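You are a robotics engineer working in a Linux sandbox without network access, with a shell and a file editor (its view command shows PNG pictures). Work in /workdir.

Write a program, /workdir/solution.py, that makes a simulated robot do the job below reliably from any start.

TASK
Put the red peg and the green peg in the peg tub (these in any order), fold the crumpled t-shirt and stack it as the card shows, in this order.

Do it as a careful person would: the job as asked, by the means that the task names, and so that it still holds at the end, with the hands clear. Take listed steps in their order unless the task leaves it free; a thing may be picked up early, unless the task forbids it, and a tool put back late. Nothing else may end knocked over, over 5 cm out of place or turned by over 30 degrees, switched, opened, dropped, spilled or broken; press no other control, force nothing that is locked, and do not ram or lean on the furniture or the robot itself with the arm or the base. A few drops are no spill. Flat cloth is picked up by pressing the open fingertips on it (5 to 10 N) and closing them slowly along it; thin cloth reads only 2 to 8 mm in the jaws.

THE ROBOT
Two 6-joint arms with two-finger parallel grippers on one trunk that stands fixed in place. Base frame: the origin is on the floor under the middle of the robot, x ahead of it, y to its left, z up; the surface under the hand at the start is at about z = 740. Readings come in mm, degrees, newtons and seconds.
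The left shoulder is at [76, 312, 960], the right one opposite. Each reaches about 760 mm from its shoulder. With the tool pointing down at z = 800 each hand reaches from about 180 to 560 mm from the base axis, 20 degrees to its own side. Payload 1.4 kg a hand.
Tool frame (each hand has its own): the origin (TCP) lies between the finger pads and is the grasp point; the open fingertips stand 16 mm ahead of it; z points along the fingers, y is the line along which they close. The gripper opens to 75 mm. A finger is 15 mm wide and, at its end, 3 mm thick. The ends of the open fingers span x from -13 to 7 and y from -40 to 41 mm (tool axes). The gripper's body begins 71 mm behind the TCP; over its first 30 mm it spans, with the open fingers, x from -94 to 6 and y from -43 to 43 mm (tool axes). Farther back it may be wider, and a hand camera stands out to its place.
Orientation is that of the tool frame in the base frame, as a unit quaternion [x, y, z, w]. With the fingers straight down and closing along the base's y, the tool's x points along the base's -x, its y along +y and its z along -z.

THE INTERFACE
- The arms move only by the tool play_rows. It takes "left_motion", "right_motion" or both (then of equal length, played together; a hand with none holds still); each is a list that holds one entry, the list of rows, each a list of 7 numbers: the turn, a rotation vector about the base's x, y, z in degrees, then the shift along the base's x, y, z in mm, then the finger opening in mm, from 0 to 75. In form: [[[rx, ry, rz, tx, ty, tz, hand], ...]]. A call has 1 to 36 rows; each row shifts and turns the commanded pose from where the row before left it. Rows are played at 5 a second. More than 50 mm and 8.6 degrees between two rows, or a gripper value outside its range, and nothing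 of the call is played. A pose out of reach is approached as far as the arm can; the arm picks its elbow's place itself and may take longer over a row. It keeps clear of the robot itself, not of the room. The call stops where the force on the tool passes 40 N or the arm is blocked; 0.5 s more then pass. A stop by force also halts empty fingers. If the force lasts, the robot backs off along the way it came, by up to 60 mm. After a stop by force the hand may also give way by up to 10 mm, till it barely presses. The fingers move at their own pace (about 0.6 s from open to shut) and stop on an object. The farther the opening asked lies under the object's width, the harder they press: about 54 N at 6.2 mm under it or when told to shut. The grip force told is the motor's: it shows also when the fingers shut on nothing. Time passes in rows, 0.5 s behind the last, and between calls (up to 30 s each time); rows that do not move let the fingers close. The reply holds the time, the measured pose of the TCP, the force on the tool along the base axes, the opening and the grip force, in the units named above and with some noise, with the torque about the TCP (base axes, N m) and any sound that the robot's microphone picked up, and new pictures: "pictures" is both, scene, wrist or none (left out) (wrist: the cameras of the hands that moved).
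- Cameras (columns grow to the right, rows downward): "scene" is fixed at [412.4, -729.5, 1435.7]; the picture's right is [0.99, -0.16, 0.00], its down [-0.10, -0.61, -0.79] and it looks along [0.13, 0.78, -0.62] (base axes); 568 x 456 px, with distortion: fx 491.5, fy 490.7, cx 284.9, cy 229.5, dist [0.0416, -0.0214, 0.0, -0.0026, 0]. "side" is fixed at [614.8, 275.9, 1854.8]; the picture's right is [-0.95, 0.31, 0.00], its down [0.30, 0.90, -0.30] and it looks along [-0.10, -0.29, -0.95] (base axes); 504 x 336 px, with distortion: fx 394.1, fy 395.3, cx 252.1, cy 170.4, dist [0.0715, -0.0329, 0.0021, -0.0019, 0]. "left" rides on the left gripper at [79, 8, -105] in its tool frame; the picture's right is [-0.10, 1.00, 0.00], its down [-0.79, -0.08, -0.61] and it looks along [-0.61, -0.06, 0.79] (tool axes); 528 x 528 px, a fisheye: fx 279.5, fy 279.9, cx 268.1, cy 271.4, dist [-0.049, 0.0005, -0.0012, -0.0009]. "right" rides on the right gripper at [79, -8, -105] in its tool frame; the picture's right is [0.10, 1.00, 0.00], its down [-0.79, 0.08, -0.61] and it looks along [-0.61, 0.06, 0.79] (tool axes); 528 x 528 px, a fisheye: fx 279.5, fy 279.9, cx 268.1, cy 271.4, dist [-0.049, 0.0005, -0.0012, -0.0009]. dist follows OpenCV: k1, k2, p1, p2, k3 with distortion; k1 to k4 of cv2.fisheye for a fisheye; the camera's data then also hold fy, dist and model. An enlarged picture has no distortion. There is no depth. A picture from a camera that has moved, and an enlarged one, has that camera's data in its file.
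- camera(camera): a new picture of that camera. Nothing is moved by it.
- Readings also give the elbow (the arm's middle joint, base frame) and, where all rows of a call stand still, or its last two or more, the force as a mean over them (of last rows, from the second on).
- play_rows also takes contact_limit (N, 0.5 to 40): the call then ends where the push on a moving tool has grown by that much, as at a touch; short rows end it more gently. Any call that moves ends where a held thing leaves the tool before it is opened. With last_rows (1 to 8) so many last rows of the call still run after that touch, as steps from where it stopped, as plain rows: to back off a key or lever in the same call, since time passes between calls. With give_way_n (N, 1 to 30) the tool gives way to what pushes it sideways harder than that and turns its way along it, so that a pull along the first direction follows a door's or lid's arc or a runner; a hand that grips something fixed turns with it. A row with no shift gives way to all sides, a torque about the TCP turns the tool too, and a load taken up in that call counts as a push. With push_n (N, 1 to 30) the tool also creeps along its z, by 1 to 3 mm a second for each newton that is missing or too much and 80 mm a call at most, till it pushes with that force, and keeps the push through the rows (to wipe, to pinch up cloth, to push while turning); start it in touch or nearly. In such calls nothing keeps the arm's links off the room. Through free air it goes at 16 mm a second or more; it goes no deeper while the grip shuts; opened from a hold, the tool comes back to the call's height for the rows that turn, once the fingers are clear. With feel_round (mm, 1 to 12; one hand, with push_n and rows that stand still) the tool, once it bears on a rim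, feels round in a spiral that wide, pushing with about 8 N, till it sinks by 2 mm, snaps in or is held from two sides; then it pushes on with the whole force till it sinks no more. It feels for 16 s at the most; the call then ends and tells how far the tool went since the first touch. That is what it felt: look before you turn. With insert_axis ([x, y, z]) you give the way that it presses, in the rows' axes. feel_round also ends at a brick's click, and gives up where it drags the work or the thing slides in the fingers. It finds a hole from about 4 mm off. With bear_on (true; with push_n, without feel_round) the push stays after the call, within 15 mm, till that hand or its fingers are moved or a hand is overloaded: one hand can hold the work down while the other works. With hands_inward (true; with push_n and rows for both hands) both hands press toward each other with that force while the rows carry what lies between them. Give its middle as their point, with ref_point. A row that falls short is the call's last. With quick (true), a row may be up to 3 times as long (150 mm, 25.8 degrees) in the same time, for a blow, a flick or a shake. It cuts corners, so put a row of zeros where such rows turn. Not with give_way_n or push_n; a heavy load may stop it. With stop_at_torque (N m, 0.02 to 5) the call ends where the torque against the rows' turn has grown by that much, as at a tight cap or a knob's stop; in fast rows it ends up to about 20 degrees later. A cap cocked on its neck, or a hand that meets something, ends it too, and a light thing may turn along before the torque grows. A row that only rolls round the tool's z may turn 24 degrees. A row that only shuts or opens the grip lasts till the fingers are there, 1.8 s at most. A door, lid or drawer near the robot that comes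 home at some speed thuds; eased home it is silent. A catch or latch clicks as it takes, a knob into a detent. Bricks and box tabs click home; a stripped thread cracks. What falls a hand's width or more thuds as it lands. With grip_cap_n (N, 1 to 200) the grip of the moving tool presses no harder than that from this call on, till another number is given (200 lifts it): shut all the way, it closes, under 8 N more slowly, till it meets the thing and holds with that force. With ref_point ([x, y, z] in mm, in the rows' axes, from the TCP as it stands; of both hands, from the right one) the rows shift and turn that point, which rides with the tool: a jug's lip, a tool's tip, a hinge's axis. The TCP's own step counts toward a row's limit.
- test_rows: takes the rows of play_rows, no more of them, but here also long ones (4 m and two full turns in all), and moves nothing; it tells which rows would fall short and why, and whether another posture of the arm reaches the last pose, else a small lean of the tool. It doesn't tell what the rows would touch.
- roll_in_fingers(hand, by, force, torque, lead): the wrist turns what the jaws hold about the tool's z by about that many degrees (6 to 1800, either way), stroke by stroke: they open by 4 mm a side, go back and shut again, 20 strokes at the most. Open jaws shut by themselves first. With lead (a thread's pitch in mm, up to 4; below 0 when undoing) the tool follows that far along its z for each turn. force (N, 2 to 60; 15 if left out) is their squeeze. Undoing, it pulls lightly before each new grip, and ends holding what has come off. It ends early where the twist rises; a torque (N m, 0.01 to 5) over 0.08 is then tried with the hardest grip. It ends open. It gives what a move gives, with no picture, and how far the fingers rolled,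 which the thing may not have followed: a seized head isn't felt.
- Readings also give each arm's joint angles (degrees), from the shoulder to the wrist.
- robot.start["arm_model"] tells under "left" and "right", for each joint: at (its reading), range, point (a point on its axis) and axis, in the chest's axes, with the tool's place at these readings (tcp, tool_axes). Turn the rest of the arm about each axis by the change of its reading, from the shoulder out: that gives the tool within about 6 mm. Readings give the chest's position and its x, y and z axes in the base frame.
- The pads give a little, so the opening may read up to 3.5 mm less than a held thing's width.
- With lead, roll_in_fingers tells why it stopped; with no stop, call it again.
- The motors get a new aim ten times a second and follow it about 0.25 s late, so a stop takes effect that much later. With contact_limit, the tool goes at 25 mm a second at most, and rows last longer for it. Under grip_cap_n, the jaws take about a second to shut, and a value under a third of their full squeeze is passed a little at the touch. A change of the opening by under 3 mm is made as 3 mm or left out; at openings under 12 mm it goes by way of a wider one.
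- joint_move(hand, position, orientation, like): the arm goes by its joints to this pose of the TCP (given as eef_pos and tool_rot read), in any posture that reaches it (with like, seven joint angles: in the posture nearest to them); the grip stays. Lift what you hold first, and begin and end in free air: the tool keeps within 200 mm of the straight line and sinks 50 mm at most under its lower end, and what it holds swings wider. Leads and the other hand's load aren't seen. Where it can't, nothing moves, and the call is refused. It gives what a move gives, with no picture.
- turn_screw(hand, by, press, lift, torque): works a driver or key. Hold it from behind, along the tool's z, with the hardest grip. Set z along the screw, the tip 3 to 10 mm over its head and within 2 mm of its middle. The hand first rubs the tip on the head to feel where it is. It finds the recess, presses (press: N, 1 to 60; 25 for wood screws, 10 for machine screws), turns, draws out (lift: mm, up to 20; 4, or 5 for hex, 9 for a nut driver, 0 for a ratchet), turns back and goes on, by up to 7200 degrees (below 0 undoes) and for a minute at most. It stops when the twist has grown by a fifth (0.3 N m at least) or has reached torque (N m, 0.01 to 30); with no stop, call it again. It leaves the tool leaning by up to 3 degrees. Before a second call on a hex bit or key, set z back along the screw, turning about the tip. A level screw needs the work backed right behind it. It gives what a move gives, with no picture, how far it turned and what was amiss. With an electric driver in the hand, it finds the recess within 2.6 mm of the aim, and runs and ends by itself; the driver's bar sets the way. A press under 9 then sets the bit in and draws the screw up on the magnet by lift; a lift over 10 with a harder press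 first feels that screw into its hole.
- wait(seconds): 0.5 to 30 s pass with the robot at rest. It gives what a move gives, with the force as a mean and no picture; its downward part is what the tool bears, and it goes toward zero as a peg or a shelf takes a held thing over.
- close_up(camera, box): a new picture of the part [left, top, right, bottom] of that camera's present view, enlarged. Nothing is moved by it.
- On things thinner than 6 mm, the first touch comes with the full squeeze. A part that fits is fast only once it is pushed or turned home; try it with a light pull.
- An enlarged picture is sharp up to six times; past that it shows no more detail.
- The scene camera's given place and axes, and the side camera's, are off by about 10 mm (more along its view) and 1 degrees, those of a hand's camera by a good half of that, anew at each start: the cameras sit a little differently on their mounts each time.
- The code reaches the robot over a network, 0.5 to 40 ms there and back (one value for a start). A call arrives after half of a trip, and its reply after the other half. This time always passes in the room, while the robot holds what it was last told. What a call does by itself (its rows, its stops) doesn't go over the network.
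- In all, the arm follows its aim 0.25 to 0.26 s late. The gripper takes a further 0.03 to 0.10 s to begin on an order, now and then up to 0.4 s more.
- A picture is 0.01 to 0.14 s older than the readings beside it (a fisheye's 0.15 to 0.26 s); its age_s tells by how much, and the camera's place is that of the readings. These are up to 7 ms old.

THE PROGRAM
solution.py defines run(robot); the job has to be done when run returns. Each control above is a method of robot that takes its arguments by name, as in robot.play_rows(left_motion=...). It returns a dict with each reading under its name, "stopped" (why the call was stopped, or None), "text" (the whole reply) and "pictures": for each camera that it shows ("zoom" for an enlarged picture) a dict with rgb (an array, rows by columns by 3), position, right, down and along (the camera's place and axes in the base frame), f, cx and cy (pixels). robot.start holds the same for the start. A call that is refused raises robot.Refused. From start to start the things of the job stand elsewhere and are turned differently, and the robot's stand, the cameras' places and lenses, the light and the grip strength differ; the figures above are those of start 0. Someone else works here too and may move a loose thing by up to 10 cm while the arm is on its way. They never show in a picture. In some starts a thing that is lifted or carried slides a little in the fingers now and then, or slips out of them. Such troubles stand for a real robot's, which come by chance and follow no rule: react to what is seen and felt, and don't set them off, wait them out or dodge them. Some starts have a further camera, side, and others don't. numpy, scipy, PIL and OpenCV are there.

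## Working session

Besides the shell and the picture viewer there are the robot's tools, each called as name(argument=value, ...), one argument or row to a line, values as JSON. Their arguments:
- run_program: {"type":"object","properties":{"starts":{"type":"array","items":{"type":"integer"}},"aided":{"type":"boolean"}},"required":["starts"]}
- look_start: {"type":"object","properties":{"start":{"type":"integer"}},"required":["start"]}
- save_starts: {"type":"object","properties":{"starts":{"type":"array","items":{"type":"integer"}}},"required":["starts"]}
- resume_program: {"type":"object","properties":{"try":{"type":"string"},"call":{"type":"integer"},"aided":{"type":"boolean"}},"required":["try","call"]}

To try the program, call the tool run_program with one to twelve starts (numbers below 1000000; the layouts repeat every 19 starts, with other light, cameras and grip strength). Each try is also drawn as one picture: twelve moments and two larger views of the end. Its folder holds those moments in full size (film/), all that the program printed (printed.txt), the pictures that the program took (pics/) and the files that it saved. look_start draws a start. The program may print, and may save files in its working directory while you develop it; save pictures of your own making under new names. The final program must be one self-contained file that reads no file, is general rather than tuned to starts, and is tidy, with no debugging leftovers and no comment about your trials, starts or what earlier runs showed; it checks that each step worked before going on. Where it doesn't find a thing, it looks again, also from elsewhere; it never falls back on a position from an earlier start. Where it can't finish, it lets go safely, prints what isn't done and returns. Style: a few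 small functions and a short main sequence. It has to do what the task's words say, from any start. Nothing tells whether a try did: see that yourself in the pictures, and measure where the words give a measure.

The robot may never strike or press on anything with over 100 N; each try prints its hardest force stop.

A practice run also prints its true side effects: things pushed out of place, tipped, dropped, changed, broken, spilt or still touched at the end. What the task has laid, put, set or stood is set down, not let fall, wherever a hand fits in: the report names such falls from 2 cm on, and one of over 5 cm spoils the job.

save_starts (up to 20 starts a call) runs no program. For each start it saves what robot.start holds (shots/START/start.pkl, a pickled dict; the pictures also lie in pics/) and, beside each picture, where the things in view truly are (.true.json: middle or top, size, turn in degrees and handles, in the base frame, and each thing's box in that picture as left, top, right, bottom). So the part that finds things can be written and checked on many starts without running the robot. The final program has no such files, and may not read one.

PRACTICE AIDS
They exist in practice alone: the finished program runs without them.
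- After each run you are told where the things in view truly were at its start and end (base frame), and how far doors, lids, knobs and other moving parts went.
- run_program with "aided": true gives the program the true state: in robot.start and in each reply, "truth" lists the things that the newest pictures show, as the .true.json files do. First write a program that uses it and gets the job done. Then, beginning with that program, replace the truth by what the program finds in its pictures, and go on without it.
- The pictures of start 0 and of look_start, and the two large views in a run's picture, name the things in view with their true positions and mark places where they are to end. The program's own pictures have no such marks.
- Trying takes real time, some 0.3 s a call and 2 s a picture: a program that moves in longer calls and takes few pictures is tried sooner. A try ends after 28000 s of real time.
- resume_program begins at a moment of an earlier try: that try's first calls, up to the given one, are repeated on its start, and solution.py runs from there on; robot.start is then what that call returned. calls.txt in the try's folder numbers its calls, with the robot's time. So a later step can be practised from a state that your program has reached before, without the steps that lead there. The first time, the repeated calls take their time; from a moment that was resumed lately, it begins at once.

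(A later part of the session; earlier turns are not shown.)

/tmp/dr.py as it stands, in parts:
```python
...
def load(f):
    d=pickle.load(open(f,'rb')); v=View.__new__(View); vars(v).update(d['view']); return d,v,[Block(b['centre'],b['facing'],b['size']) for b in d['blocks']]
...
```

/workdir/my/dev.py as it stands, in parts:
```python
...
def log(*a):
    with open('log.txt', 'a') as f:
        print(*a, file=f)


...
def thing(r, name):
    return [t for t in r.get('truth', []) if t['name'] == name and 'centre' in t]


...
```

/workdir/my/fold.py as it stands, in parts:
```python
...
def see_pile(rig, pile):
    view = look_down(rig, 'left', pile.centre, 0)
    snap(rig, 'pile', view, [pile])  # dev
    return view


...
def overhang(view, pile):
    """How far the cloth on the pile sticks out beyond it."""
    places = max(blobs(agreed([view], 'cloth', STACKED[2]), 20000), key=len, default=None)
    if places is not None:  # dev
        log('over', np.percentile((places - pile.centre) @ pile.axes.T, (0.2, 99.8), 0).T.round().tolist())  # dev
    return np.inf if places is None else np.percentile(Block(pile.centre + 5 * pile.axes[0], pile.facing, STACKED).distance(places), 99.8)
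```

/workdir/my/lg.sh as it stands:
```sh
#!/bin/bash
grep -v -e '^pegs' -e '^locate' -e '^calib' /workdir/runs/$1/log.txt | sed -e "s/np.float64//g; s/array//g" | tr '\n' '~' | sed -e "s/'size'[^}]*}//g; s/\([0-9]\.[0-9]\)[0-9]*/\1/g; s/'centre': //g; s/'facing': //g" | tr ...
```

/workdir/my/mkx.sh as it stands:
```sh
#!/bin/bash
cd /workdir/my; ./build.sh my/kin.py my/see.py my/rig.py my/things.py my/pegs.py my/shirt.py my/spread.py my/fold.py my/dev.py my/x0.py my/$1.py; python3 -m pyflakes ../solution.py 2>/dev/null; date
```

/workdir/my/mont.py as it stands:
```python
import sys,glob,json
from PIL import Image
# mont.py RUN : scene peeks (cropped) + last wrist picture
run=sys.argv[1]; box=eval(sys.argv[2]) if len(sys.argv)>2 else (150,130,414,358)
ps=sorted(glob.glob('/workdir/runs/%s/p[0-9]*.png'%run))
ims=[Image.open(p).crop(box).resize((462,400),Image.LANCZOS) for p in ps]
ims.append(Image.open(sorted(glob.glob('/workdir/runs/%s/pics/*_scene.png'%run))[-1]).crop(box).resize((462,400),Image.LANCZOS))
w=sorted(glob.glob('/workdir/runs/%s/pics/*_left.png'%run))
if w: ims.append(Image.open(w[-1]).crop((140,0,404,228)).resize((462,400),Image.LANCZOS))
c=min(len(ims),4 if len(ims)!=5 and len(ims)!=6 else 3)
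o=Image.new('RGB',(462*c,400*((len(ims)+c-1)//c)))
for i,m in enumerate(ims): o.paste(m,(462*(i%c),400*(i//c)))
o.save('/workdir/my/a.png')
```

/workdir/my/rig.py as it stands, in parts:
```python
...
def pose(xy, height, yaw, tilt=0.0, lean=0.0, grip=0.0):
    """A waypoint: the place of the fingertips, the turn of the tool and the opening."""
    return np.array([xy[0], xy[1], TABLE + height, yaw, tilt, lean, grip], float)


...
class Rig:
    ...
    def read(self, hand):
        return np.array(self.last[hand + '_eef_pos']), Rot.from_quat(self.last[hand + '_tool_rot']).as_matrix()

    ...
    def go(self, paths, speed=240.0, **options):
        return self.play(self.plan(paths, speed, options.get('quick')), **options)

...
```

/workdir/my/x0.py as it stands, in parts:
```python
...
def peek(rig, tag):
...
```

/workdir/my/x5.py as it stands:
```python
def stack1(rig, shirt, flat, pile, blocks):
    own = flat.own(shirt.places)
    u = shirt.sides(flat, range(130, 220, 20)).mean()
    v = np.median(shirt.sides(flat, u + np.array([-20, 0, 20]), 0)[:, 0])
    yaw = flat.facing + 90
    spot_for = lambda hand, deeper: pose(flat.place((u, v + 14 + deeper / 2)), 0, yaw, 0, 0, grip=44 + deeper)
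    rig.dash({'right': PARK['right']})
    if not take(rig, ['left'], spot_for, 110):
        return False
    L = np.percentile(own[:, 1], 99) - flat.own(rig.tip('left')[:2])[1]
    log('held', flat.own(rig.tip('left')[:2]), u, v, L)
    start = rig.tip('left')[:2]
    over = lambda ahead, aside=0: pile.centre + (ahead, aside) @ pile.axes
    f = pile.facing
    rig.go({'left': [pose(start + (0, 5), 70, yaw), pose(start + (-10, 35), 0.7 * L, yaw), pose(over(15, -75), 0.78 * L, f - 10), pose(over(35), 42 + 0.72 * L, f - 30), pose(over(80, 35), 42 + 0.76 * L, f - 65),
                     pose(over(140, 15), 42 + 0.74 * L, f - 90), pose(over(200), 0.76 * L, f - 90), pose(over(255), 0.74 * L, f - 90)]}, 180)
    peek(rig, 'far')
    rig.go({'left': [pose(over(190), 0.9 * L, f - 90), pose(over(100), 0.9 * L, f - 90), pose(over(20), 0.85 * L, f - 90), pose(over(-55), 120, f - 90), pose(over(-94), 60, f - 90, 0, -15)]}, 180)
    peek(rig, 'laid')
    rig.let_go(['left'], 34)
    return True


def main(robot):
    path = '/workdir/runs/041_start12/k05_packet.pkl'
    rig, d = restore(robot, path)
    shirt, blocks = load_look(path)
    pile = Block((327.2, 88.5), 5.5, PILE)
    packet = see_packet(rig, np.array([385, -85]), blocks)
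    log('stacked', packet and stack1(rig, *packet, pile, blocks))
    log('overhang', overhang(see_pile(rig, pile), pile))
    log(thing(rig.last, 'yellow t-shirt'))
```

View /workdir/my/a.png

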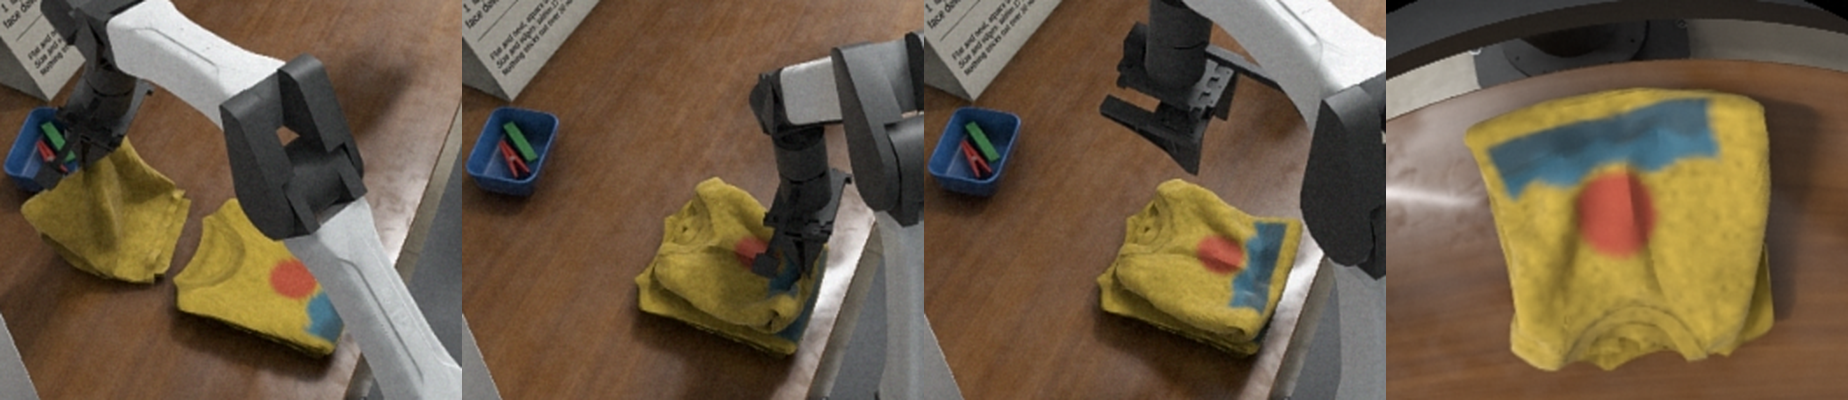

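```bash
cd /workdir
my/lg.sh 041_start12 230 | grep -v '^can' | sed -n '1,200p' | awk '/strip|half|drawn|packet|^far|pinch/ || NR>22' | head -40; grep -h '^## ' runs/039*/log.txt | cut -c1-200; grep -h -e '^half' -e '## .*packet' runs/037_start*/log.txt | sed 's/array//g' | cut -c1-220
```

```text
far {'left': (-97.5), 'right': (84.4)} 244
pinch {'right': ([ 579.3, -449.3,  740. ,   94. ,    0. ,    0. ,   30. ])}
## 1 strip t=178.7 open 0.5 top 777.0 [[364, -125, 755], [520, -172, 747], [278, -440, 767], [370, -398, 745], [329, -509, 742]]
strip [[-68, -80, -86, -90, -95, -96, -98, -99, -99, -98], [114, 149, 121, 97, 88, 86, 85, 87, 86, 85]] right 146 46
pinch {'right': ([ 512.1, -173.6,  740. ,   55.6,    0. ,    0. ,   30. ])}
pinch {'right': ([ 506.8, -170.9,  740. ,   56.1,    0. ,    0. ,   42. ])}
  [194.1|687] l [234 292 965] e[-1 -3  5  0  0  0] F[ 0  0 -1] w74.9 f0 r [ 298 -214 1091] e[-2  0  1  1  0  0] F[0 0 3] w74.7 f0
## 2 strip t=195.1 open 0.5 top 775.0 [[360, -119, 756], [393, -113, 757], [280, -437, 767], [371, -396, 746], [330, -509, 742]]
strip [[-72, -84, -88, -91, -95, -96, -98, -97, -99, -96], [84, 85, 87, 88, 88, 86, 87, 87, 88, 86]] left -65 0
strip [[-72, -84, -88, -91, -95, -96, -98, -97, -99, -96], [84, 85, 87, 88, 88, 86, 87, 87, 88, 86]]
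  [197.8|698] l [308   4 875] e[1 0 5 0 0 0] F[ 1 -2  1] w35.9 f0 r [ 496 -111  893] e[ 0 -2  3  0  0  0] F[-7 -2 -1] w36.2 f0
  [198.7|700] l [318 -97 820] e[ 1 -1  0  0  0  0] F[-4  7 -2] w35.9 f0 r [ 458 -112  820] e[ 2 -2  0  0  0  0] F[ 7  2 -1] w36.2 f0
pinch {'left': ([ 317.2,  -95.8,  740. , -115. ,   12. ,    0. ,   36. ]), 'right': ([ 455.7, -110.3,  740. ,  -68. ,   -6. ,    0. ,   36. ])}
  [200.1|707] l [318 -97 749] e[ 1 -1  7 -1  0  0] F[ 1 -1  3] w35.9 f0 r [ 459 -111  745] e[ 3 -2  3  0  0  0] F[-1  0  1] w36.2 f0
  [201.8|728] l [ 322 -102  749] e[ 5 -5 11 -1 -1  0] F[-1  2  1] w1.9 f57 r [ 457 -111  742] e[ 1 -1  7  0  0  0] F[0 0 3] w1.8 f57
  [204.3|764] l [349  66 909] e[ 2  0 -1  1  0  0] F[ 1 -2 -2] w1.8 f57 r [478  55 902] e[-4 -3 -8 -1  1  0] F[11  6  2] w1.8 f57
## 3 drawn t=205.3 open 0.4 top 915.0 [[396, 45, 908], [421, 49, 912], [328, -190, 766], [416, -148, 746], [382, -263, 742]]
half {'left': ([-57.8,   8.7]), 'right': ([77.4,  2.9])} [ 25.3 168.4] [ 356.4 -313.1  -96.4] [390.2 -72.2 -91.9] 0.0 -15 201
  [209.1|831] l [ 315 -246  767] e[4 2 3 0 0 0] F[ 2 -5  0] w1.8 f57 r [ 446 -255  765] e[0 3 1 0 0 0] F[2 1 1] w1.7 f57
  [210.7|851] l [ 312 -246  814] e[ 1  1 -5  0  0  0] F[  7 -12   0] w33.8 f0 r [ 446 -257  816] e[ 0  1 -3  0  0  0] F[-4  0 -1] w33.7 f0
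  [212.6|863] l [234 300 962] e[-1  5  2  1  0  0] F[-2  0 -3] w74.8 f0
  [213.9|865] l [ 355   91 1042] e[1 3 2 0 0 0] F[-4  4 -5] w74.8 f0 r [ 279 -450  962] e[-2  0  2  0  0  0] F[ 0  1 -2] w75.0 f0
## 4 pile t=214.9 open 0.2 top 780.0 [[365, -270, 743], [385, -276, 744], [328, -203, 758], [414, -152, 745], [383, -266, 742]]
pile {([327.9,  88.3]), (4.8),  {([327.2,  88.5]), (6.3), 
  [217.2|874] l [235 295 962] e[0 1 2 0 0 0] F[ 3 -2  2] w74.8 f0 r [ 303 -215 1089] e[ 2  0 -1  0  0  0] F[-1 -4 -5] w75.0 f0
## 5 packet t=218.2 open 0.2 top 780.0 [[365, -270, 743], [385, -276, 744], [328, -203, 758], [414, -152, 745], [383, -266, 742]]
packet [ 381.3 -178.8  -94.2] 0.0 194 [[-98, -100, -100, -98, -93, -87, -83], [98, 96, 94, 94, 94, 97, 94]] [[117, 115, 114, 114, 114, 114], [305, 317, 317, 325, 329, 317]]
  [219.8|881] l [288  17 869] e[ 0  0 -1  0  0  0] F[-4  4 -1] w44.1 f0 r [517 -95 886] e[ 0  1 -4 -1  0  0] F[-7 -2 -1] w44.3 f0
  [220.8|883] l [297 -86 824] e[-1 -3  3  0  0  0] F[-2  4  0] w44.1 f0 r [477 -96 819] e[ 0 -1 -1  0  0  0] F[-4 -1  0] w44.3 f0
pinch {'left': ([298.4, -83.2, 740. ,  48. ,   8. ,  -6. ,  44. ]), 'right': ([476.4, -96.1, 740. , 110. ,  24. ,   0. ,  44. ])}
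  [222.1|896] l [299 -90 751] e[ 1 -7  9 -1  0  0] F[0 0 3] w44.1 f0 r [479 -94 750] e[2 1 8 0 0 0] F[-1  0  2] w44.3 f0
  [223.9|924] l [307 -97 752] e[  8 -13  11  -3  -2   0] F[ 0 -2  2] w5.2 f57 r [478 -95 742] e[1 0 2 0 0 0] F[-1  0  0] w0.0 f44
  [225.2|944] r [474 -97 771] e[-3 -1 -5  0  0  0] F[-3  0 -3] w40.0 f0
pinch {'right': ([ 471.3, -100.5,  740. ,  110. ,   24. ,    0. ,   56. ])}
  [226.5|965] r [475 -97 746] e[ 3  3  4  0 -1  0] F[ 0 -1  3] w56.0 f0
  [228.2|992] r [469 -98 744] e[-2  2 13  0  1 -1] F[-3  0  5] w0.0 f44
  [229.6|1013] r [467 -98 761] e[-4  3 -6  0  1  0] F[-1  0 -3] w40.0 f0
pinch {'right': ([ 466.1, -104.9,  740. ,  110. ,   24. ,    0. ,   68. ])}
  [230.9|1032] r [ 469 -101  748] e[2 4 6 1 0 0] F[2 1 1] w68.0 f0
  [232.6|1066] r [ 461 -103  745] e[-5  1 18  0  1 -1] F[-1  0  7] w3.6 f57
## g0 t=228.8 top 894.0 [[323, -43, 751], [373, -62, 742], [356, 16, 789], [378, 45, 794], [356, -37, 745]] H-H 54 S-S 36
## g1 t=230.9 top 903.0 [[284, 25, 787], [360, -5, 744], [358, 77, 814], [390, 96, 806], [335, 22, 758]] H-H 92 S-S 38
## g2 t=232.7 top 913.0 [[322, 133, 788], [356, 48, 785], [410, 132, 814], [448, 130, 809], [353, 90, 783]] H-H 91 S-S 38
## g3 t=234.0 top 923.0 [[430, 180, 788], [432, 90, 790], [504, 148, 809], [537, 134, 811], [443, 131, 784]] H-H 90 S-S 35
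## g4 t=235.3 top 941.0 [[430, 179, 787], [439, 90, 791], [459, 148, 805], [478, 129, 829], [446, 134, 783]] H-H 89 S-S 36
## g5 t=236.8 top 919.0 [[420, 190, 791], [434, 76, 787], [352, 136, 794], [350, 117, 808], [443, 130, 786]] H-H 114 S-S 23
## g6 t=239.2 top 820.0 [[405, 189, 802], [431, 75, 790], [349, 135, 786], [339, 114, 797], [433, 137, 789]] H-H 117 S-S 25
## end t=242.9 top 820.0 [[405, 189, 801], [431, 75, 789], [349, 135, 786], [340, 114, 796], [436, 137, 789]] H-H 117 S-S 24
## 9 end t=245.2 open 0.3 top 820.0 [[405, 189, 801], [431, 75, 789], [349, 135, 786], [340, 114, 796], [436, 137, 789]]
half {'left': ([-44.6,   6.2]), 'right': ([81.8,  5.4])} [-17.9 147.9] [ 365.  -290.4  -98.1] [ 357.3 -102.7  -94.8] 0.143 -9 183
## 10 packet t=233.1 open 0.27 top 794.0 [[342, -290, 771], [374, -291, 763], [348, -183, 762], [351, -167, 745], [348, -253, 742]]
half {'left': ([-81.3,  12.7]), 'right': ([80.4,  2.5])} [-20.2 171.9] [ 380.7 -314.5  -99.7] [368.3 -75.7 -92.5] 0.065 10 204
## 9 packet t=231.2 open 0.28 top 788.0 [[321, -265, 750], [405, -287, 750], [342, -211, 757], [382, -173, 745], [362, -284, 742]]
half {'left': ([-41.2,   2.5]), 'right': ([94. , 13.9])} [-13.3 165.7] [ 354.5 -305.1  -97.7] [338.2 -66.5 -98.8] 0.092 -25 207
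## 9 packet t=211.1 open 0.26 top 796.0 [[230, -253, 773], [366, -273, 771], [277, -170, 766], [358, -149, 746], [319, -259, 742]]
half {'left': ([-61.6,   8.1]), 'right': ([57.4, -1.3])} [ 16.9 164.6] [ 356.4 -313.1  -96.4] [373.6 -77.  -94.6] 0.086 -1 204
## 9 packet t=216.3 open 0.27 top 787.0 [[313, -287, 742], [358, -295, 742], [304, -201, 758], [391, -154, 745], [357, -267, 742]]
half {'left': ([-47.3,  20.7]), 'right': ([61.4,  4.9])} [ 61.4 187.4] [ 336.8 -327.8  -87.1] [379.3 -75.2 -88.4] 0.090 -9 201
## 11 packet t=247.7 open 0.24 top 793.0 [[361, -284, 748], [411, -291, 769], [346, -214, 756], [423, -172, 745], [389, -262, 743]]
half {'left': ([-83.4,  12.3]), 'right': ([62.2, 17. ])} [ 27.4 194.4] [ 357.  -332.7  -96. ] [388.2 -74.6 -93. ] 0.097 2 208
## 10 packet t=221.8 open 0.28 top 784.0 [[322, -270, 756], [411, -290, 744], [322, -186, 755], [392, -154, 746], [384, -275, 742]]
half {'left': ([-51.3,  11.3]), 'right': ([88.3, 10.8])} [-22.2 187.5] [ 368.2 -334.   -98.6] [358.2 -90.4 -83.8] 0.082 -15 196
## 9 packet t=225.6 open 0.28 top 784.0 [[321, -310, 746], [407, -301, 752], [337, -195, 748], [383, -151, 754], [356, -263, 742]]
half {'left': ([-82.6,  10.9]), 'right': ([63.9,  1.1])} [  5.3 156.3] [ 366.7 -302.3  -98.9] [382.6 -74.6 -94.6] 0.085 5 206
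## 9 packet t=218.9 open 0.27 top 785.0 [[321, -292, 753], [379, -316, 742], [365, -192, 766], [389, -171, 745], [359, -276, 742]]
half {'left': ([-62.6,  20.6]), 'right': ([64.5, 22.5])} [ -2.3 201.3] [ 366.1 -330.2  -99. ] [345.6 -60.4 -93.7] 0.078 -9 205
## 11 packet t=262.4 open 0.22 top 805.0 [[286, -218, 772], [397, -235, 766], [323, -168, 761], [384, -158, 746], [361, -260, 742]]
half {'left': ([-80.5,  11. ]), 'right': ([70.8,  4.8])} [-19.  191.2] [ 381.2 -333.7 -100.5] [387.9 -88.5 -92.1] 0.056 -10 202
## 18 packet t=462.3 open 0.29 top 786.0 [[310, -263, 780], [433, -295, 753], [344, -201, 751], [398, -192, 748], [393, -297, 742]]
half {'left': ([-53.1,   9.7]), 'right': ([57.3,  0.6])} [ 28.7 173.2] [ 360.2 -321.   -91.1] [369.3 -92.  -86.3] 0.084 -11 199
## 16 packet t=361.7 open 0.24 top 785.0 [[349, -297, 742], [376, -293, 745], [330, -210, 760], [398, -167, 745], [399, -268, 742]]
half {'left': ([-69.4,   7.6]), 'right': ([65.9,  8.7])} [ -6.7 183.1] [ 374.5 -326.2  -98. ] [340.2 -70.9 -90.2] 0.066 -5 207
## 9 packet t=214.4 open 0.24 top 792.0 [[313, -307, 753], [392, -285, 745], [350, -188, 757], [382, -179, 747], [369, -282, 742]]
```

```bash
cd /workdir; python3 - <<'E'
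import json,glob,numpy as np
for s in range(19):
    T={}
    for f in glob.glob('shots/%d/pics/*.true.json'%s)+glob.glob('shots/%d/*.true.json'%s):
        d=json.load(open(f)); d=d if isinstance(d,list) else d.get('things',d)
        for t in d:
            if isinstance(t,dict) and 'name' in t: T.setdefault(t['name'],[]).append(t)
    p=T.get('folded yellow t-shirt'); tub=T.get('peg tub')
    if s==0: print(T.keys(), p[0], tub[0])
    if p and tub:
        p=max(p,key=lambda t:t['centre'][2]); c=np.array(p['centre'][:2]); f=np.radians(p.get('yaw_deg',p.get('turn',0))+90)
        tc=np.array((tub[0].get('centre') or tub[0].get('top'))[:2])
        print(s,c,round(np.degrees(f)),tc,np.round([(tc-c)@[np.cos(f),np.sin(f)],(tc-c)@[-np.sin(f),np.cos(f)]]))
E
```

```text
dict_keys(['red peg', 'peg tub', 'green peg', 'yellow t-shirt', 'folded yellow t-shirt']) {'name': 'folded yellow t-shirt', 'centre': [338.0, 155.0, 771.0], 'size': [189.0, 229.0, 21.0], 'yaw': -91.0, 'tilt': 0, 'foot_top_z': [761.0, 782.0], 'box': [285, 182, 374, 262]} {'name': 'peg tub', 'top': [612.0, 145.0, 744.0], 'size': [112.0, 82.0], 'yaw': -69.0}
0 [338. 155.] 90 [612. 145.] [ -10. -274.]
1 [289. 263.] 90 [602. 241.] [ -22. -313.]
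2 [280. 123.] 90 [523.  34.] [ -89. -243.]
3 [336. 130.] 90 [607. 151.] [  21. -271.]
4 [330. 106.] 90 [638. 106.] [   0. -308.]
5 [283.  70.] 90 [659. 115.] [  45. -376.]
6 [287. 130.] 90 [558.  88.] [ -42. -271.]
7 [339. 109.] 90 [ 588. -114.] [-223. -249.]
8 [285. 207.] 90 [655. 145.] [ -62. -370.]
9 [127. 297.] 90 [297. 492.] [ 195. -170.]
10 [336.  64.] 90 [606. -23.] [ -87. -270.]
11 [338.  93.] 90 [624. 158.] [  65. -286.]
12 [330.  93.] 90 [690.  37.] [ -56. -360.]
13 [278. 148.] 90 [564. 155.] [   7. -286.]
14 [336. 216.] 90 [651. 265.] [  49. -315.]
15 [295. 176.] 90 [617.  52.] [-124. -322.]
16 [335. 381.] 90 [601. 369.] [ -12. -266.]
17 [313. 180.] 90 [583. -26.] [-206. -270.]
18 [337. 170.] 90 [669. 175.] [   5. -332.]
```

```bash
cd /workdir; cp my/fold.py my/old/fold_045.py; python3 - <<'E'
s=open('my/x5.py').read()
a=s.index("    rig.go({'left': [pose(start + (0, 5)"); b=s.index("    peek(rig, 'laid')")
s=s[:a]+'''    rig.go({'left': [pose(start + (0, 5), 70, yaw), pose(start + (-15, 25), 0.68 * L, yaw), pose(over(-15, -75), 0.76 * L, f - 5), pose(over(0, 0), 42 + 0.7 * L, f - 25), pose(over(55, 45), 42 + 0.74 * L, f - 65),
                     pose(over(130, 32), 42 + 0.74 * L, f - 90), pose(over(185, 22), 0.8 * L, f - 90), pose(over(218, 20), 0.76 * L, f - 90)]}, 180)
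    peek(rig, 'far')
    rig.go({'left': [pose(over(165, 18), 0.9 * L, f - 90), pose(over(90, 12), 0.9 * L, f - 90), pose(over(20, 6), 0.82 * L, f - 90), pose(over(-55), 115, f - 90), pose(over(-100), 60, f - 90, 0, -15)]}, 180)
'''+s[b:]
s=s.replace("    log(thing(rig.last, 'yellow t-shirt'))","""    over = lambda ahead, aside=0: pile.centre + (ahead, aside) @ pile.axes
    for ahead in (-50, 5, 55):
        rig.go({'left': [pose(over(ahead), h, pile.facing, grip=g) for h, g in ((100, 4), (46, 4), (47.2, 75), (48.4, 75), (49.6, 75), (100, 75))]}, [220, 100, 6.5, 6.5, 6.5, 160])
    see_pile(rig, pile)
    for aside in (70, -70):
        rig.go({'left': [pose(over(-92, aside), h, pile.facing, grip=30) for h in (100, 30)]}, [220, 80])
        rig.go({'left': pose(over(-92, aside), 110, pile.facing, grip=30)})
    log('overhang', overhang(see_pile(rig, pile), pile))
    log(thing(rig.last, 'yellow t-shirt'))""")
open('my/x5.py','w').write(s)
s=open('my/mont.py').read()
s=s.replace("if w: ims.append(Image.open(w[-1]).crop((140,0,404,228)).resize((462,400),Image.LANCZOS))","ims+=[Image.open(p).crop((140,0,404,228)).resize((462,400),Image.LANCZOS) for p in w[-3:]]")
open('my/mont.py','w').write(s)
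E
my/mkx.sh x5
```

```text
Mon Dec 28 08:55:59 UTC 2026
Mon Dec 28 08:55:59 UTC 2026
```

resume_program(
  try="041_start12",
  call=148,
  aided=true,
)

```text
start 12: the program ran to its end; ended at 262 s after 32 calls; force stops 0; side effects: green peg was let fall 3 cm into its place; picture: runs/048_start12/film.png
truly, at the start (base frame, mm): red peg middle [578.0, 63.0, 747.0], turned 88.0 degrees; peg tub top [690.0, 37.0, 744.0], turned -78.0 degrees; green peg middle [407.0, -87.0, 747.0], turned -104.0 degrees; yellow t-shirt middle [485.0, -233.0, 768.0], its own corners (two of the hem, then the upper outer ends) [[442.0, -269.0, 741.0], [435.0, -154.0, 742.0], [428.0, -157.0, 742.0], [516.0, -274.0, 741.0]], the middle of its top edge [558.0, -213.0, 745.0], 19% lying open; folded yellow t-shirt middle [330.0, 93.0, 771.0], turned -86.0 degrees; folded yellow t-shirt middle [344.0, 88.0, 750.0], turned -88.0 degrees
truly, at the end (base frame, mm): red peg middle [691.0, 43.0, 751.0], turned 148.0 degrees; peg tub top [688.0, 36.0, 744.0], turned -77.0 degrees; green peg middle [697.0, 11.0, 751.0], turned -28.0 degrees; yellow t-shirt middle [298.0, 94.0, 794.0], its own corners (two of the hem, then the upper outer ends) [[396.0, 112.0, 787.0], [394.0, 70.0, 788.0], [329.0, 145.0, 797.0], [291.0, 62.0, 796.0]], the middle of its top edge [395.0, 87.0, 787.0], 26% lying open; folded yellow t-shirt middle [330.0, 93.0, 771.0], turned -86.0 degrees; folded yellow t-shirt middle [344.0, 88.0, 750.0], turned -88.0 degrees
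```

```bash
cd /workdir; my/lg.sh 048_start12 260 | tail -n +8; python3 my/mont.py 048_start12
```

```text
  [228.1|58] l [391 -99 749] e[ 4 -4 11 -1 -1  0] F[ 1 -2  2] w4.1 f57
held [  1.8 132.4] -2.8 113.9 185.9
  [233.2|147] l [539 132 885] e[-3  3  3  0  1  0] F[-10   3  -2] w4.0 f57
## far t=233.2 top 906.0 [[401, 107, 784], [402, 72, 783], [461, 162, 792], [515, 96, 832], [416, 86, 783]] H-H 35 S-S 94
  [236.3|202] l [230  80 806] e[ 2  1  6  0 -1  0] F[0 0 2] w3.9 f57
## laid t=236.3 top 840.0 [[392, 100, 787], [394, 63, 795], [331, 136, 801], [284, 52, 795], [395, 74, 793]] H-H 37 S-S 96
  [238.3|238] l [230  82 909] e[ 2  3 -1  1  0  0] F[-1  0 -2] w33.9 f0
stacked True
  [239.6|247] l [ 329   88 1012] e[ 1  0 -3  0  0  0] F[-5  4 -4] w74.6 f0 r [ 281 -455  961] e[ 1 -4  1  0  0  0] F[-1  0  2] w75.0 f0
## 4 pile t=240.6 open 0.2 top 836.0 [[392, 101, 787], [394, 63, 795], [332, 137, 801], [286, 52, 796], [395, 74, 793]]
over [[-124.0, 99.0], [-106.0, 103.0]]
overhang 14.8
  [244.0|284] l [275  85 841] e[-2  1  1  0  0  0] F[-1  0 -2] w75.0 f0
  [246.6|315] l [330  86 839] e[-2 -2 -1  0  0  0] F[-1  1 -3] w75.0 f0
  [249.1|342] l [381  93 840] e[-1  0  0  0  0  0] F[-1  0 -2] w74.6 f0
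  [250.2|346] l [ 330   94 1011] e[ 3  5 -4  0  0  0] F[ 2 -1  0] w74.6 f0 r [ 281 -455  961] e[ 0 -4  1  0  0  0] F[-1  0  0] w75.0 f0
## 5 pile t=251.2 open 0.2 top 834.0 [[397, 112, 787], [394, 70, 788], [330, 145, 797], [291, 62, 796], [396, 87, 787]]
  [254.4|362] l [229 149 795] e[ 0  0 25 -1  0  0] F[ 0  2 16] w29.3 f0
  [255.8|376] l [228 149 849] e[-1  0 -1  0  0  0] F[ 1 -1 -2] w29.6 f0
  [258.3|386] l [243   9 790] e[ 1  0 20 -1  0  0] F[ 0 -1  7] w29.7 f0
  [259.4|393] l [242  10 850] e[0 1 0 0 0 0] F[ 0  0 -3] w29.6 f0
  [260.5|395] l [ 328   90 1015] e[1 2 0 0 0 0] F[-4  3 -4] w75.0 f0 r [ 281 -454  960] e[ 1 -4  0  0  0  0] F[0 0 0] w75.0 f0
## 6 pile t=261.6 open 0.2 top 817.0 [[396, 112, 787], [394, 70, 788], [329, 145, 797], [291, 62, 796], [395, 87, 787]]
over [[-127.0, 99.0], [-96.0, 110.0]]
overhang 17.0
[{'name': 'yellow t-shirt', [298.0, 94.0, 794.0], 'corners': [[397.0, 175.0, 802.0], [208.0, 184.0, 795.0], [215.0, -2.0, 789.0], [407.0, 15.0, 795.0]], 'top_z': 817.0, 'own_corners': [[396.0, 112.0, 787.0], [394.0, 70.0, 788.0], [329.0, 145.0, 797.0], [291.0,
```

View /workdir/my/a.png

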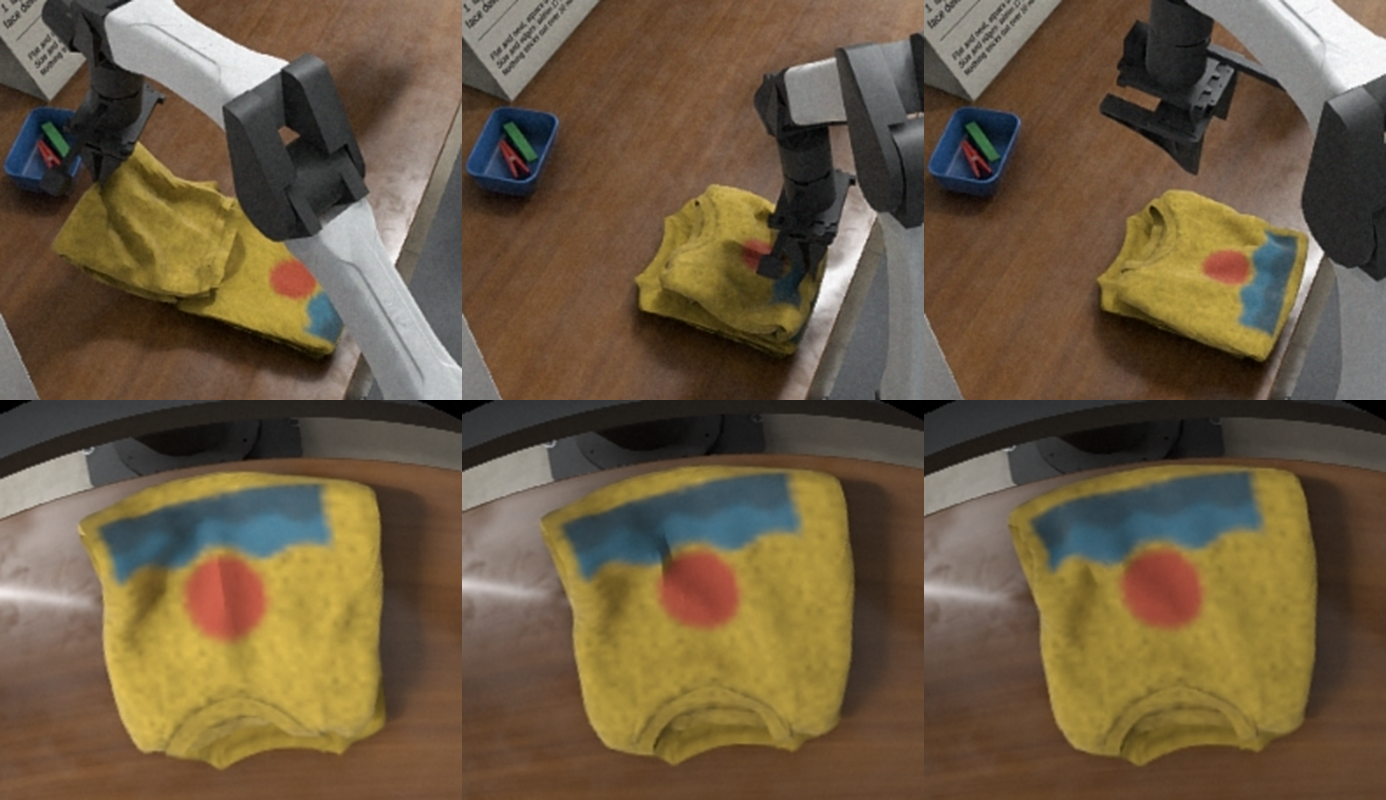

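```bash
cd /workdir
grep -l -i -e lean runs/037_start*/printed.txt runs/037_start*/*.txt 2>/dev/null | head; ls runs/037_start1/; for s in 0 1 2 3 4 6 7 8 11 12 16 17; do echo == $s; my/lg.sh 037_start$s 150 | grep -A3 '^tub' | grep -v -e '^--' | awk 'NR%4==1 || NR%4==2' | cut -c1-130; done
```

```text
runs/037_start3/log.txt
calls.txt
film
film.png
k01_look.pkl
k02_look.pkl
k03_look.pkl
k04_look.pkl
k05_look.pkl
k06_strip.pkl
k07_strip.pkl
k08_drawn.pkl
k09_packet.pkl
k10_end.pkl
k11_end.pkl
log.txt
pics
printed.txt
rig.pkl
solution.py
== 0
tub {([612.7, 145. ]), (111.5),  {([611.8, 146.2]), (111.5), 
  [44.5|175] l [609 155 759] e[ 0 -2  3  0  0  0] F[0 0 0] w15.3 f54
tub {([614.7, 144.7]), (109.4),  {([612.2, 145.1]), (110.3), 
  [68.5|239] l [624 133 767] e[ 4  0 11  0 -1  0] F[-5  1  3] w14.4 f54
== 1
tub {([599.2, 239.6]), (86.9),  {([598.6, 238.2]), (87.5), 
  [47.1|189] l [599 253 757] e[0 0 2 0 0 0] F[-8  0  1] w14.8 f59
tub {([599.1, 239.5]), (87.1),  {([598.6, 239.2]), (87.7), 
  [76.7|264] l [600 227 763] e[ 3  0  8  0 -1  0] F[7 0 4] w14.1 f59
== 2
tub {([525.3,  34.7]), (60.8),  {([523.8,  32.6]), (58.5), 
  [47.1|150] l [532  44 758] e[-1 -2  3  0  0  0] F[-9  5  1] w15.4 f52
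tub {([524. ,  34.8]), (59.4),  {([525. ,  32.2]), (60.2), 
  [70.1|216] l [519  23 761] e[ 1 -1  6  0  0  0] F[-6  5  0] w15.4 f52
== 3
tub {([607.8, 150. ]), (104.4),  {([605.4, 148.5]), (103.5), 
  [44.4|180] l [607 161 765] e[ 3 -2  6  0 -1  0] F[2 0 1] w15.2 f54
tub {([608.5, 147.9]), (102.3),  {([606.7, 148.1]), (104.1), 
  [69.7|243] l [615 137 769] e[ 4  1 14  0 -1  0] F[ 4 -1  4] w14.8 f54
== 4
tub {([641.9, 102.3]), (81.6),  {([639.3, 101.9]), (81.2), 
  [42.5|140] l [645 111 760] e[ 0 -5  4  0  0  0] F[ 9 -3  0] w15.2 f54
tub {([642.2, 102.9]), (80.9),  {([640.1, 101.5]), (80.9), 
  [65.9|203] l [641  91 761] e[ 0  1  6  0 -1  0] F[0 0 0] w14.0 f53
== 6
tub {([558.8,  85.6]), (89.8),  {([557.4,  84.5]), (89.1), 
  [43.1|176] l [557  99 759] e[-1 -1  4  0  0  0] F[-3  2  0] w14.6 f57
tub {([558.8,  86. ]), (88.3),  {([558.4,  98.9]), (89.9), 
  [82.5|280] r [562  79 769] e[ 3  6 11  1 -1  0] F[1 1 1] w15.4 f57
== 7
tub {([ 586.8, -118.7]), (78.3),  {([ 602.8, -142.1]), (75.7), 
  [41.9|196] l [ 590 -107  766] e[ 0 -1  6  0  0  0] F[0 0 1] w15.6 f51
tub {([ 584.1, -121.5]), (78.2),  {([ 581.7, -119.5]), (78.2), 
  [68.0|273] r [ 583 -131  762] e[ 2  3  7  1 -1  0] F[-12  -3   1] w15.3 f51
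== 8
tub {([657.8, 137.8]), (81.3),  {([668.3, 134.8]), (81.3), 
  [44.5|145] l [659 147 760] e[-1 -4  3  0  0  0] F[-15   2   2] w16.8 f57
tub {([657. , 137.6]), (80.7),  {([669.4, 137.5]), (79.8), 
  [68.4|206] l [659 125 770] e[ 3  0 12  0 -2  0] F[-2  0  2] w15.4 f57
== 11
tub {([627.8, 158.4]), (108.3),  {([625.6, 158.5]), (108.5), 
  [44.9|154] l [624 171 757] e[0 0 2 0 0 0] F[-7  1  0] w14.8 f55
tub {([628.4, 158.6]), (106.8),  {([625.2, 158.2]), (107.3), 
  [68.5|223] l [633 148 768] e[1 2 5 0 0 0] F[-12   2   1] w14.5 f56
== 12
tub {([691.9,  35.1]), (101.2),  {([700.1,  26.7]), (103.1), 
  [42.6|141] l [689  46 762] e[ 0 -2  2  0  0  0] F[-12   4   3] w15.9 f57
tub {([690.1,  33.7]), (103.9),  {([699.9,  29.6]), (104.7), 
  [67.5|205] l [699  21 777] e[ 6  0 14 -1 -1  0] F[0 0 3] w13.9 f57
== 16
== 17
tub {([581.6, -26.7]), (151.6),  {([591.9, -28.2]), (151.6), 
  [43.2|157] l [569 -20 757] e[-2  0  2  0  0  0] F[-11   7   1] w14.4 f58
tub {([583.1, -26.3]), (150.4),  {([594.1, -27.7]), (151.8), 
  [66.3|229] l [599 -34 767] e[ 4 -2 12 -1 -1  0] F[-12   8   3] w15.5 f58grep: /workdir/runs/037_start16/log.txt: No such file or directory
```

```bash
cd /workdir; grep -rn -i -e 'leant' runs/*/*.txt runs/*.txt 2>/dev/null | cut -c1-200 | head; for s in 1 2 6 8 ; do head -3 runs/037_start$s/log.txt | cut -c1-250; done; python3 - <<'E'
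import pickle,numpy as np
for s in range(19):
    d=pickle.load(open('/workdir/shots/%d/start.pkl'%s,'rb'))
    print(s,d['left_eef_pos'],d['right_eef_pos'],d['left_joint angles'] if 'left_joint angles' in d else [k for k in d if 'joint' in k])
E
```

```text
runs/004_start3/printed.txt:2:  [1|1] l [260. 302. 999.] e[ 0.  2. -1.] w75.2 f0 F[4. 1. 3.]  the left forearm leant on something, up to 4 N
runs/005_start3/log.txt:1:  [1.4|2] l [300 261 979] e[ 0  1 -2] w75.2 f0 r [ 331 -150  980] e[1 0 0] w75.2 f0  the left forearm leant on something, up to 4 N
runs/006_start3/log.txt:1:  [1.4|2] l [300 261 978] e[ 0  1 -2] w75.2 f0 r [ 331 -150  980] e[1 0 0] w75.2 f0  the left forearm leant on something, up to 4 N
runs/007_start1/log.txt:35:  [71.2|488] l [318  71 921] e[ -3 189  32] F[2 0 0] w48.5 f0 r [ 328 -171  986] e[-54 -44  95] F[1 1 1] w49.6 f0 left hand out of reach, approached as far as the arm can: r
runs/007_start1/log.txt:48:  [80.9|504] l [304  24 872] e[-48  62 -18] F[-5  9  0] w65.1 f0 r [ 352 -153  903] e[ 26 -26  13] F[-1 -2  1] w65.1 f0 left hand out of reach, approached as far as the arm 
runs/007_start1/log.txt:49:  [82.2|506] l [306  23 872] e[-46  61 144] F[-2  2  1] w35.9 f0 r [ 351 -154  903] e[ 26 -26 175] F[-1 -3  0] w35.9 f0 right hand out of reach, approached as far as the arm
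runs/007_start1/log.txt:50:  [83.4|508] l [309  19 870] e[  17   39 -345] F[1 0 1] w0.0 f46 r [ 352 -153  903] e[  59  -44 -313] F[ 1 -2  1] w0.0 f45 right hand out of reach, approached as far as the 
runs/007_start1/log.txt:51:  [84.5|510] l [309  20 870] e- F[-1  1  1] w0.0 f46 r [ 352 -155  903] e- F[0 0 0] w0.0 f45 right hand out of reach, approached as far as the arm can: row 1 (row 1: the arm
runs/007_start1/log.txt:54:  [85.9|514] l [301  24 880] e[-258   -1  124] F[-1  1 -1] w0.0 f46 r [ 355 -159  909] e[-207   -5  153] F[ 6 -1  0] w0.0 f45 right hand out of reach, approached as far as t
runs/007_start1/log.txt:55:  [87.2|516] l [301  25 880] e[  -9   -1 -130] F[0 0 0] w17.0 f0 r [ 355 -158  909] e[  -9    4 -130] F[ 3 -2  1] w17.0 f0 right hand out of reach, approached as far as the 
  [3.6|5] l [ 247  302 1000] e[-3  2  0  0  0  1] F[-1  0  0] w75.1 f0 r [ 248 -299 1000] e[-2  1  0  0  0 -1] F[-1  2 -1] w75.1 f0
  [5.1|8] l [300 260 980] e[ 0  0  0  0 -1  0] F[2 0 0] w75.1 f0 r [ 329 -153  979] e[-1 -3 -1  0  0  0] F[-5 -3 -4] w75.1 f0
  [6.7|23] l [429 229 922] e[-1 -1  2  0  0  0] F[-8  0 -3] w75.1 f0 r [ 429 -329  920] e[-1  1  0  0  0  0] F[-3 -1  0] w75.1 f0
  [3.9|8] l [248 299 998] e[-2 -1 -2  0  0  0] F[-2  3 -4] w74.9 f0 r [ 249 -300  999] e[-1  0 -1  0  0  0] F[ 0  1 -2] w74.9 f0
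  [5.4|11] l [299 260 979] e[-1  0 -1  0  0  0] F[-2  1 -2] w74.9 f0 r [ 330 -153  978] e[ 0 -3 -2 -1  0  0] F[-4 -3 -3] w74.9 f0
  [6.9|23] l [428 231 921] e[-2  1  1  0  0 -1] F[-7  0 -2] w74.9 f0 r [ 428 -329  922] e[-2  1  2  0  0  0] F[-7  1 -2] w74.9 f0
  [3.3|5] l [248 297 997] e[-2 -3 -2  0  0  1] F[ 0 -3  0] w75.0 f0 r [ 249 -299 1001] e[-1  1  1  0  0  0] F[1 2 0] w75.0 f0
  [4.8|9] l [299 262 981] e[-1  2  1  0 -1  1] F[-6  3 -3] w75.0 f0 r [ 329 -152  979] e[-1 -2 -1  0  0  0] F[-5 -2 -4] w75.0 f0
  [6.4|19] l [432 231 922] e[2 1 2 0 0 0] F[-8  0 -2] w75.0 f0 r [ 426 -331  922] e[-4 -1  2  0  0  0] F[-8  1 -2] w75.0 f0
  [3.4|8] l [247 299 998] e[-3 -1 -2  0  0  0] F[-2  2  2] w74.9 f0 r [ 247 -300  999] e[-2  0 -1  0  0  1] F[-2  3 -3] w74.9 f0
  [4.9|11] l [299 260 980] e[-1  0  0  0  0  0] F[-4  2 -3] w74.9 f0 r [ 329 -152  979] e[-1 -2 -1  0  0 -1] F[-6 -5 -5] w74.9 f0
  [6.5|19] l [429 229 921] e[-1 -1  1  0  0 -1] F[-1  1  0] w74.9 f0 r [ 430 -331  920] e[ 0 -1  0  0  0  0] F[-3  1 -1] w74.9 f0
0 [252.9, 479.5, 976.0] [318.0, -101.3, 976.3] [-36.7, 5.1, 0.0, 100.2, 74.3, 90.8, -36.6]
1 [226.0, 505.5, 970.0] [268.3, -51.6, 975.9] [-44.0, 4.0, 0.0, 102.8, 72.4, 90.6, -44.1]
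2 [238.6, 592.1, 973.3] [295.0, -152.8, 977.2] [-52.6, 21.2, 0.0, 80.9, 77.9, 90.2, -52.6]
3 [312.7, 410.9, 1006.6] [298.9, -148.1, 977.0] [-18.4, 6.4, 0.0, 91.5, 79.4, 90.4, -33.3]
4 [267.1, 457.7, 978.2] [298.7, -147.5, 976.6] [-32.0, 4.6, 0.0, 100.1, 74.6, 90.2, -32.0]
5 [215.8, 495.8, 1012.7] [290.1, -167.3, 1015.1] [-44.3, 1.5, 0.0, 95.6, 82.4, 90.3, -44.2]
6 [225.9, 490.3, 966.8] [337.1, -205.4, 976.4] [-42.1, 2.4, 0.0, 105.2, 72.4, 90.0, -43.0]
7 [287.6, 419.7, 976.5] [315.7, -237.2, 977.1] [-23.7, 5.1, 0.0, 100.0, 74.6, 90.3, -23.6]
8 [234.4, 487.6, 1019.5] [320.1, -98.8, 976.5] [-40.5, 3.7, 0.0, 91.8, 84.2, 90.3, -40.5]
9 [264.1, 291.3, 1011.4] [272.5, 8.7, 977.1] [1.9, -4.8, 0.0, 102.1, 82.8, 89.7, 1.5]
10 [272.5, 443.7, 977.5] [288.3, -168.8, 1031.7] [-29.1, 4.7, 0.0, 100.2, 75.0, 90.3, -29.0]
11 [263.6, 464.7, 976.0] [299.5, -142.1, 976.7] [-33.3, 4.9, 0.0, 100.4, 74.1, 90.6, -33.2]
12 [285.9, 421.9, 978.2] [292.5, -160.4, 976.8] [-24.4, 4.7, 0.0, 100.0, 74.7, 89.9, -24.3]
13 [314.0, 116.8, 977.5] [287.3, -169.3, 998.7] [31.7, 16.8, 0.0, 85.7, 77.2, 90.3, 31.6]
14 [242.7, 484.6, 1025.9] [266.5, -60.3, 976.3] [-38.8, 4.7, 0.0, 89.2, 85.6, 90.7, -38.8]
15 [212.7, 499.5, 977.3] [302.2, -141.1, 976.8] [-45.2, 0.7, 0.0, 104.4, 73.7, 90.3, -45.2]
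16 [171.9, 536.3, 979.1] [272.5, 16.6, 975.5] [-56.2, 1.5, 0.0, 103.3, 74.2, 90.7, -56.1]
17 [201.5, 505.8, 975.9] [317.2, -101.6, 976.4] [-48.1, 1.2, 0.0, 104.3, 74.6, 89.8, -47.9]
18 [256.6, 467.4, 1026.3] [314.3, -110.9, 976.5] [-34.4, 4.6, 0.0, 89.2, 85.3, 90.7, -34.4]
```

```bash
cd /workdir; grep -H -i 'leant' runs/0[2-4]*/log.txt | sed 's/: .*\] w[0-9.]* f[0-9]* \(the\)/ \1/' | cut -c1-170 | head -40; grep -H -n -i 'leant' runs/03[5-7]*/log.txt | cut -c1-260; ls runs | grep 037
```

```text
runs/021_start3/log.txt the left forearm leant on something, up to 4 N
runs/028_start3/log.txt the left forearm leant on something, up to 4 N
runs/031_start3/log.txt the left forearm leant on something, up to 4 N
runs/032_start3/log.txt the left forearm leant on something, up to 4 N
runs/032_start8/log.txt:  [275.2|1885] l [202 361 813] e[12 -4 11  0 -1  0] F[ 1 -2  2] w5.2 f57 r [176  68 816] e[12  0 14  7 -2  0] F[ 0 -1  1] w4.2 f14 right hand out 
runs/033_start3/log.txt the left forearm leant on something, up to 4 N
runs/033_start8/log.txt the right upper arm leant on something, up to 6 N
runs/035_start1/log.txt:  [269.7|1777] l [262   9 881] e[ 0 50 11  2  0 14] F[1 2 0] w40.0 f0 r [ 364 -140  915] e[-14 -19  24   2   4  26] F[ 7 -1  3] w40.7 f0 left hand
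runs/036_start3/log.txt the left forearm leant on something, up to 4 N
runs/037_start3/log.txt the left forearm leant on something, up to 4 N
runs/035_start1/log.txt:196:  [269.7|1777] l [262   9 881] e[ 0 50 11  2  0 14] F[1 2 0] w40.0 f0 r [ 364 -140  915] e[-14 -19  24   2   4  26] F[ 7 -1  3] w40.7 f0 left hand out of reach, approached as far as the arm can: row 8 (row 8: the arm would meet the 
runs/036_start3/log.txt:1:  [2.7|3] l [248 300 998] e[-1  0 -2  0  0  1] F[1 2 2] w75.2 f0 r [ 247 -301  999] e[-3 -1 -1  0  0  0] F[ 0  0 -1] w75.2 f0 the left forearm leant on something, up to 4 N
runs/037_start3/log.txt:1:  [2.6|3] l [248 300 998] e[-2  0 -2  0  0  1] F[-1  2 -1] w75.2 f0 r [ 247 -301  999] e[-3 -1  0  0  0  0] F[-1  2 -4] w75.2 f0 the left forearm leant on something, up to 4 N
037_start0
037_start1
037_start11
037_start12
037_start15
037_start17
037_start2
037_start3
037_start4
037_start6
037_start7
037_start8
```

look_start(
  start=3,
)

```text
time_s: 0.0
left_eef_pos: [312.7, 410.9, 1006.6]
left_tool_rot: [0.129, 0.991, 0.013, 0.019]
left_force: [0.0, -5.1, -0.6]
left_moment: [-0.01, -0.04, 0.02]
left_grip_width: 75.2
left_finger_force: 0.1
left_joint angles: [-18.4, 6.4, 0.0, 91.5, 79.4, 90.4, -33.3]
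left_elbow: [106.8, 316.0, 1221.9]
right_eef_pos: [298.9, -148.1, 977.0]
right_tool_rot: [-0.001, 1.0, 0.002, 0.0]
right_force: [-0.5, 0.4, -0.6]
right_moment: [-0.02, 0.01, 0.01]
right_grip_width: 75.2
right_finger_force: 0.1
right_joint angles: [28.2, 10.6, 0.0, 93.7, 75.6, 89.8, 28.0]
right_elbow: [120.2, -267.9, 1219.9]
chest position: [-0.0, -0.2, 960.1]
chest axes: [[1.0, 0.0, 0.0], [0.0, 1.0, 0.0002], [0.0, -0.0002, 1.0]]
pictures: runs/049_start3/pics/000_scene.png, runs/049_start3/pics/000_right.png, runs/049_start3/pics/000_left.png, runs/049_start3/pics/000_side.png
```

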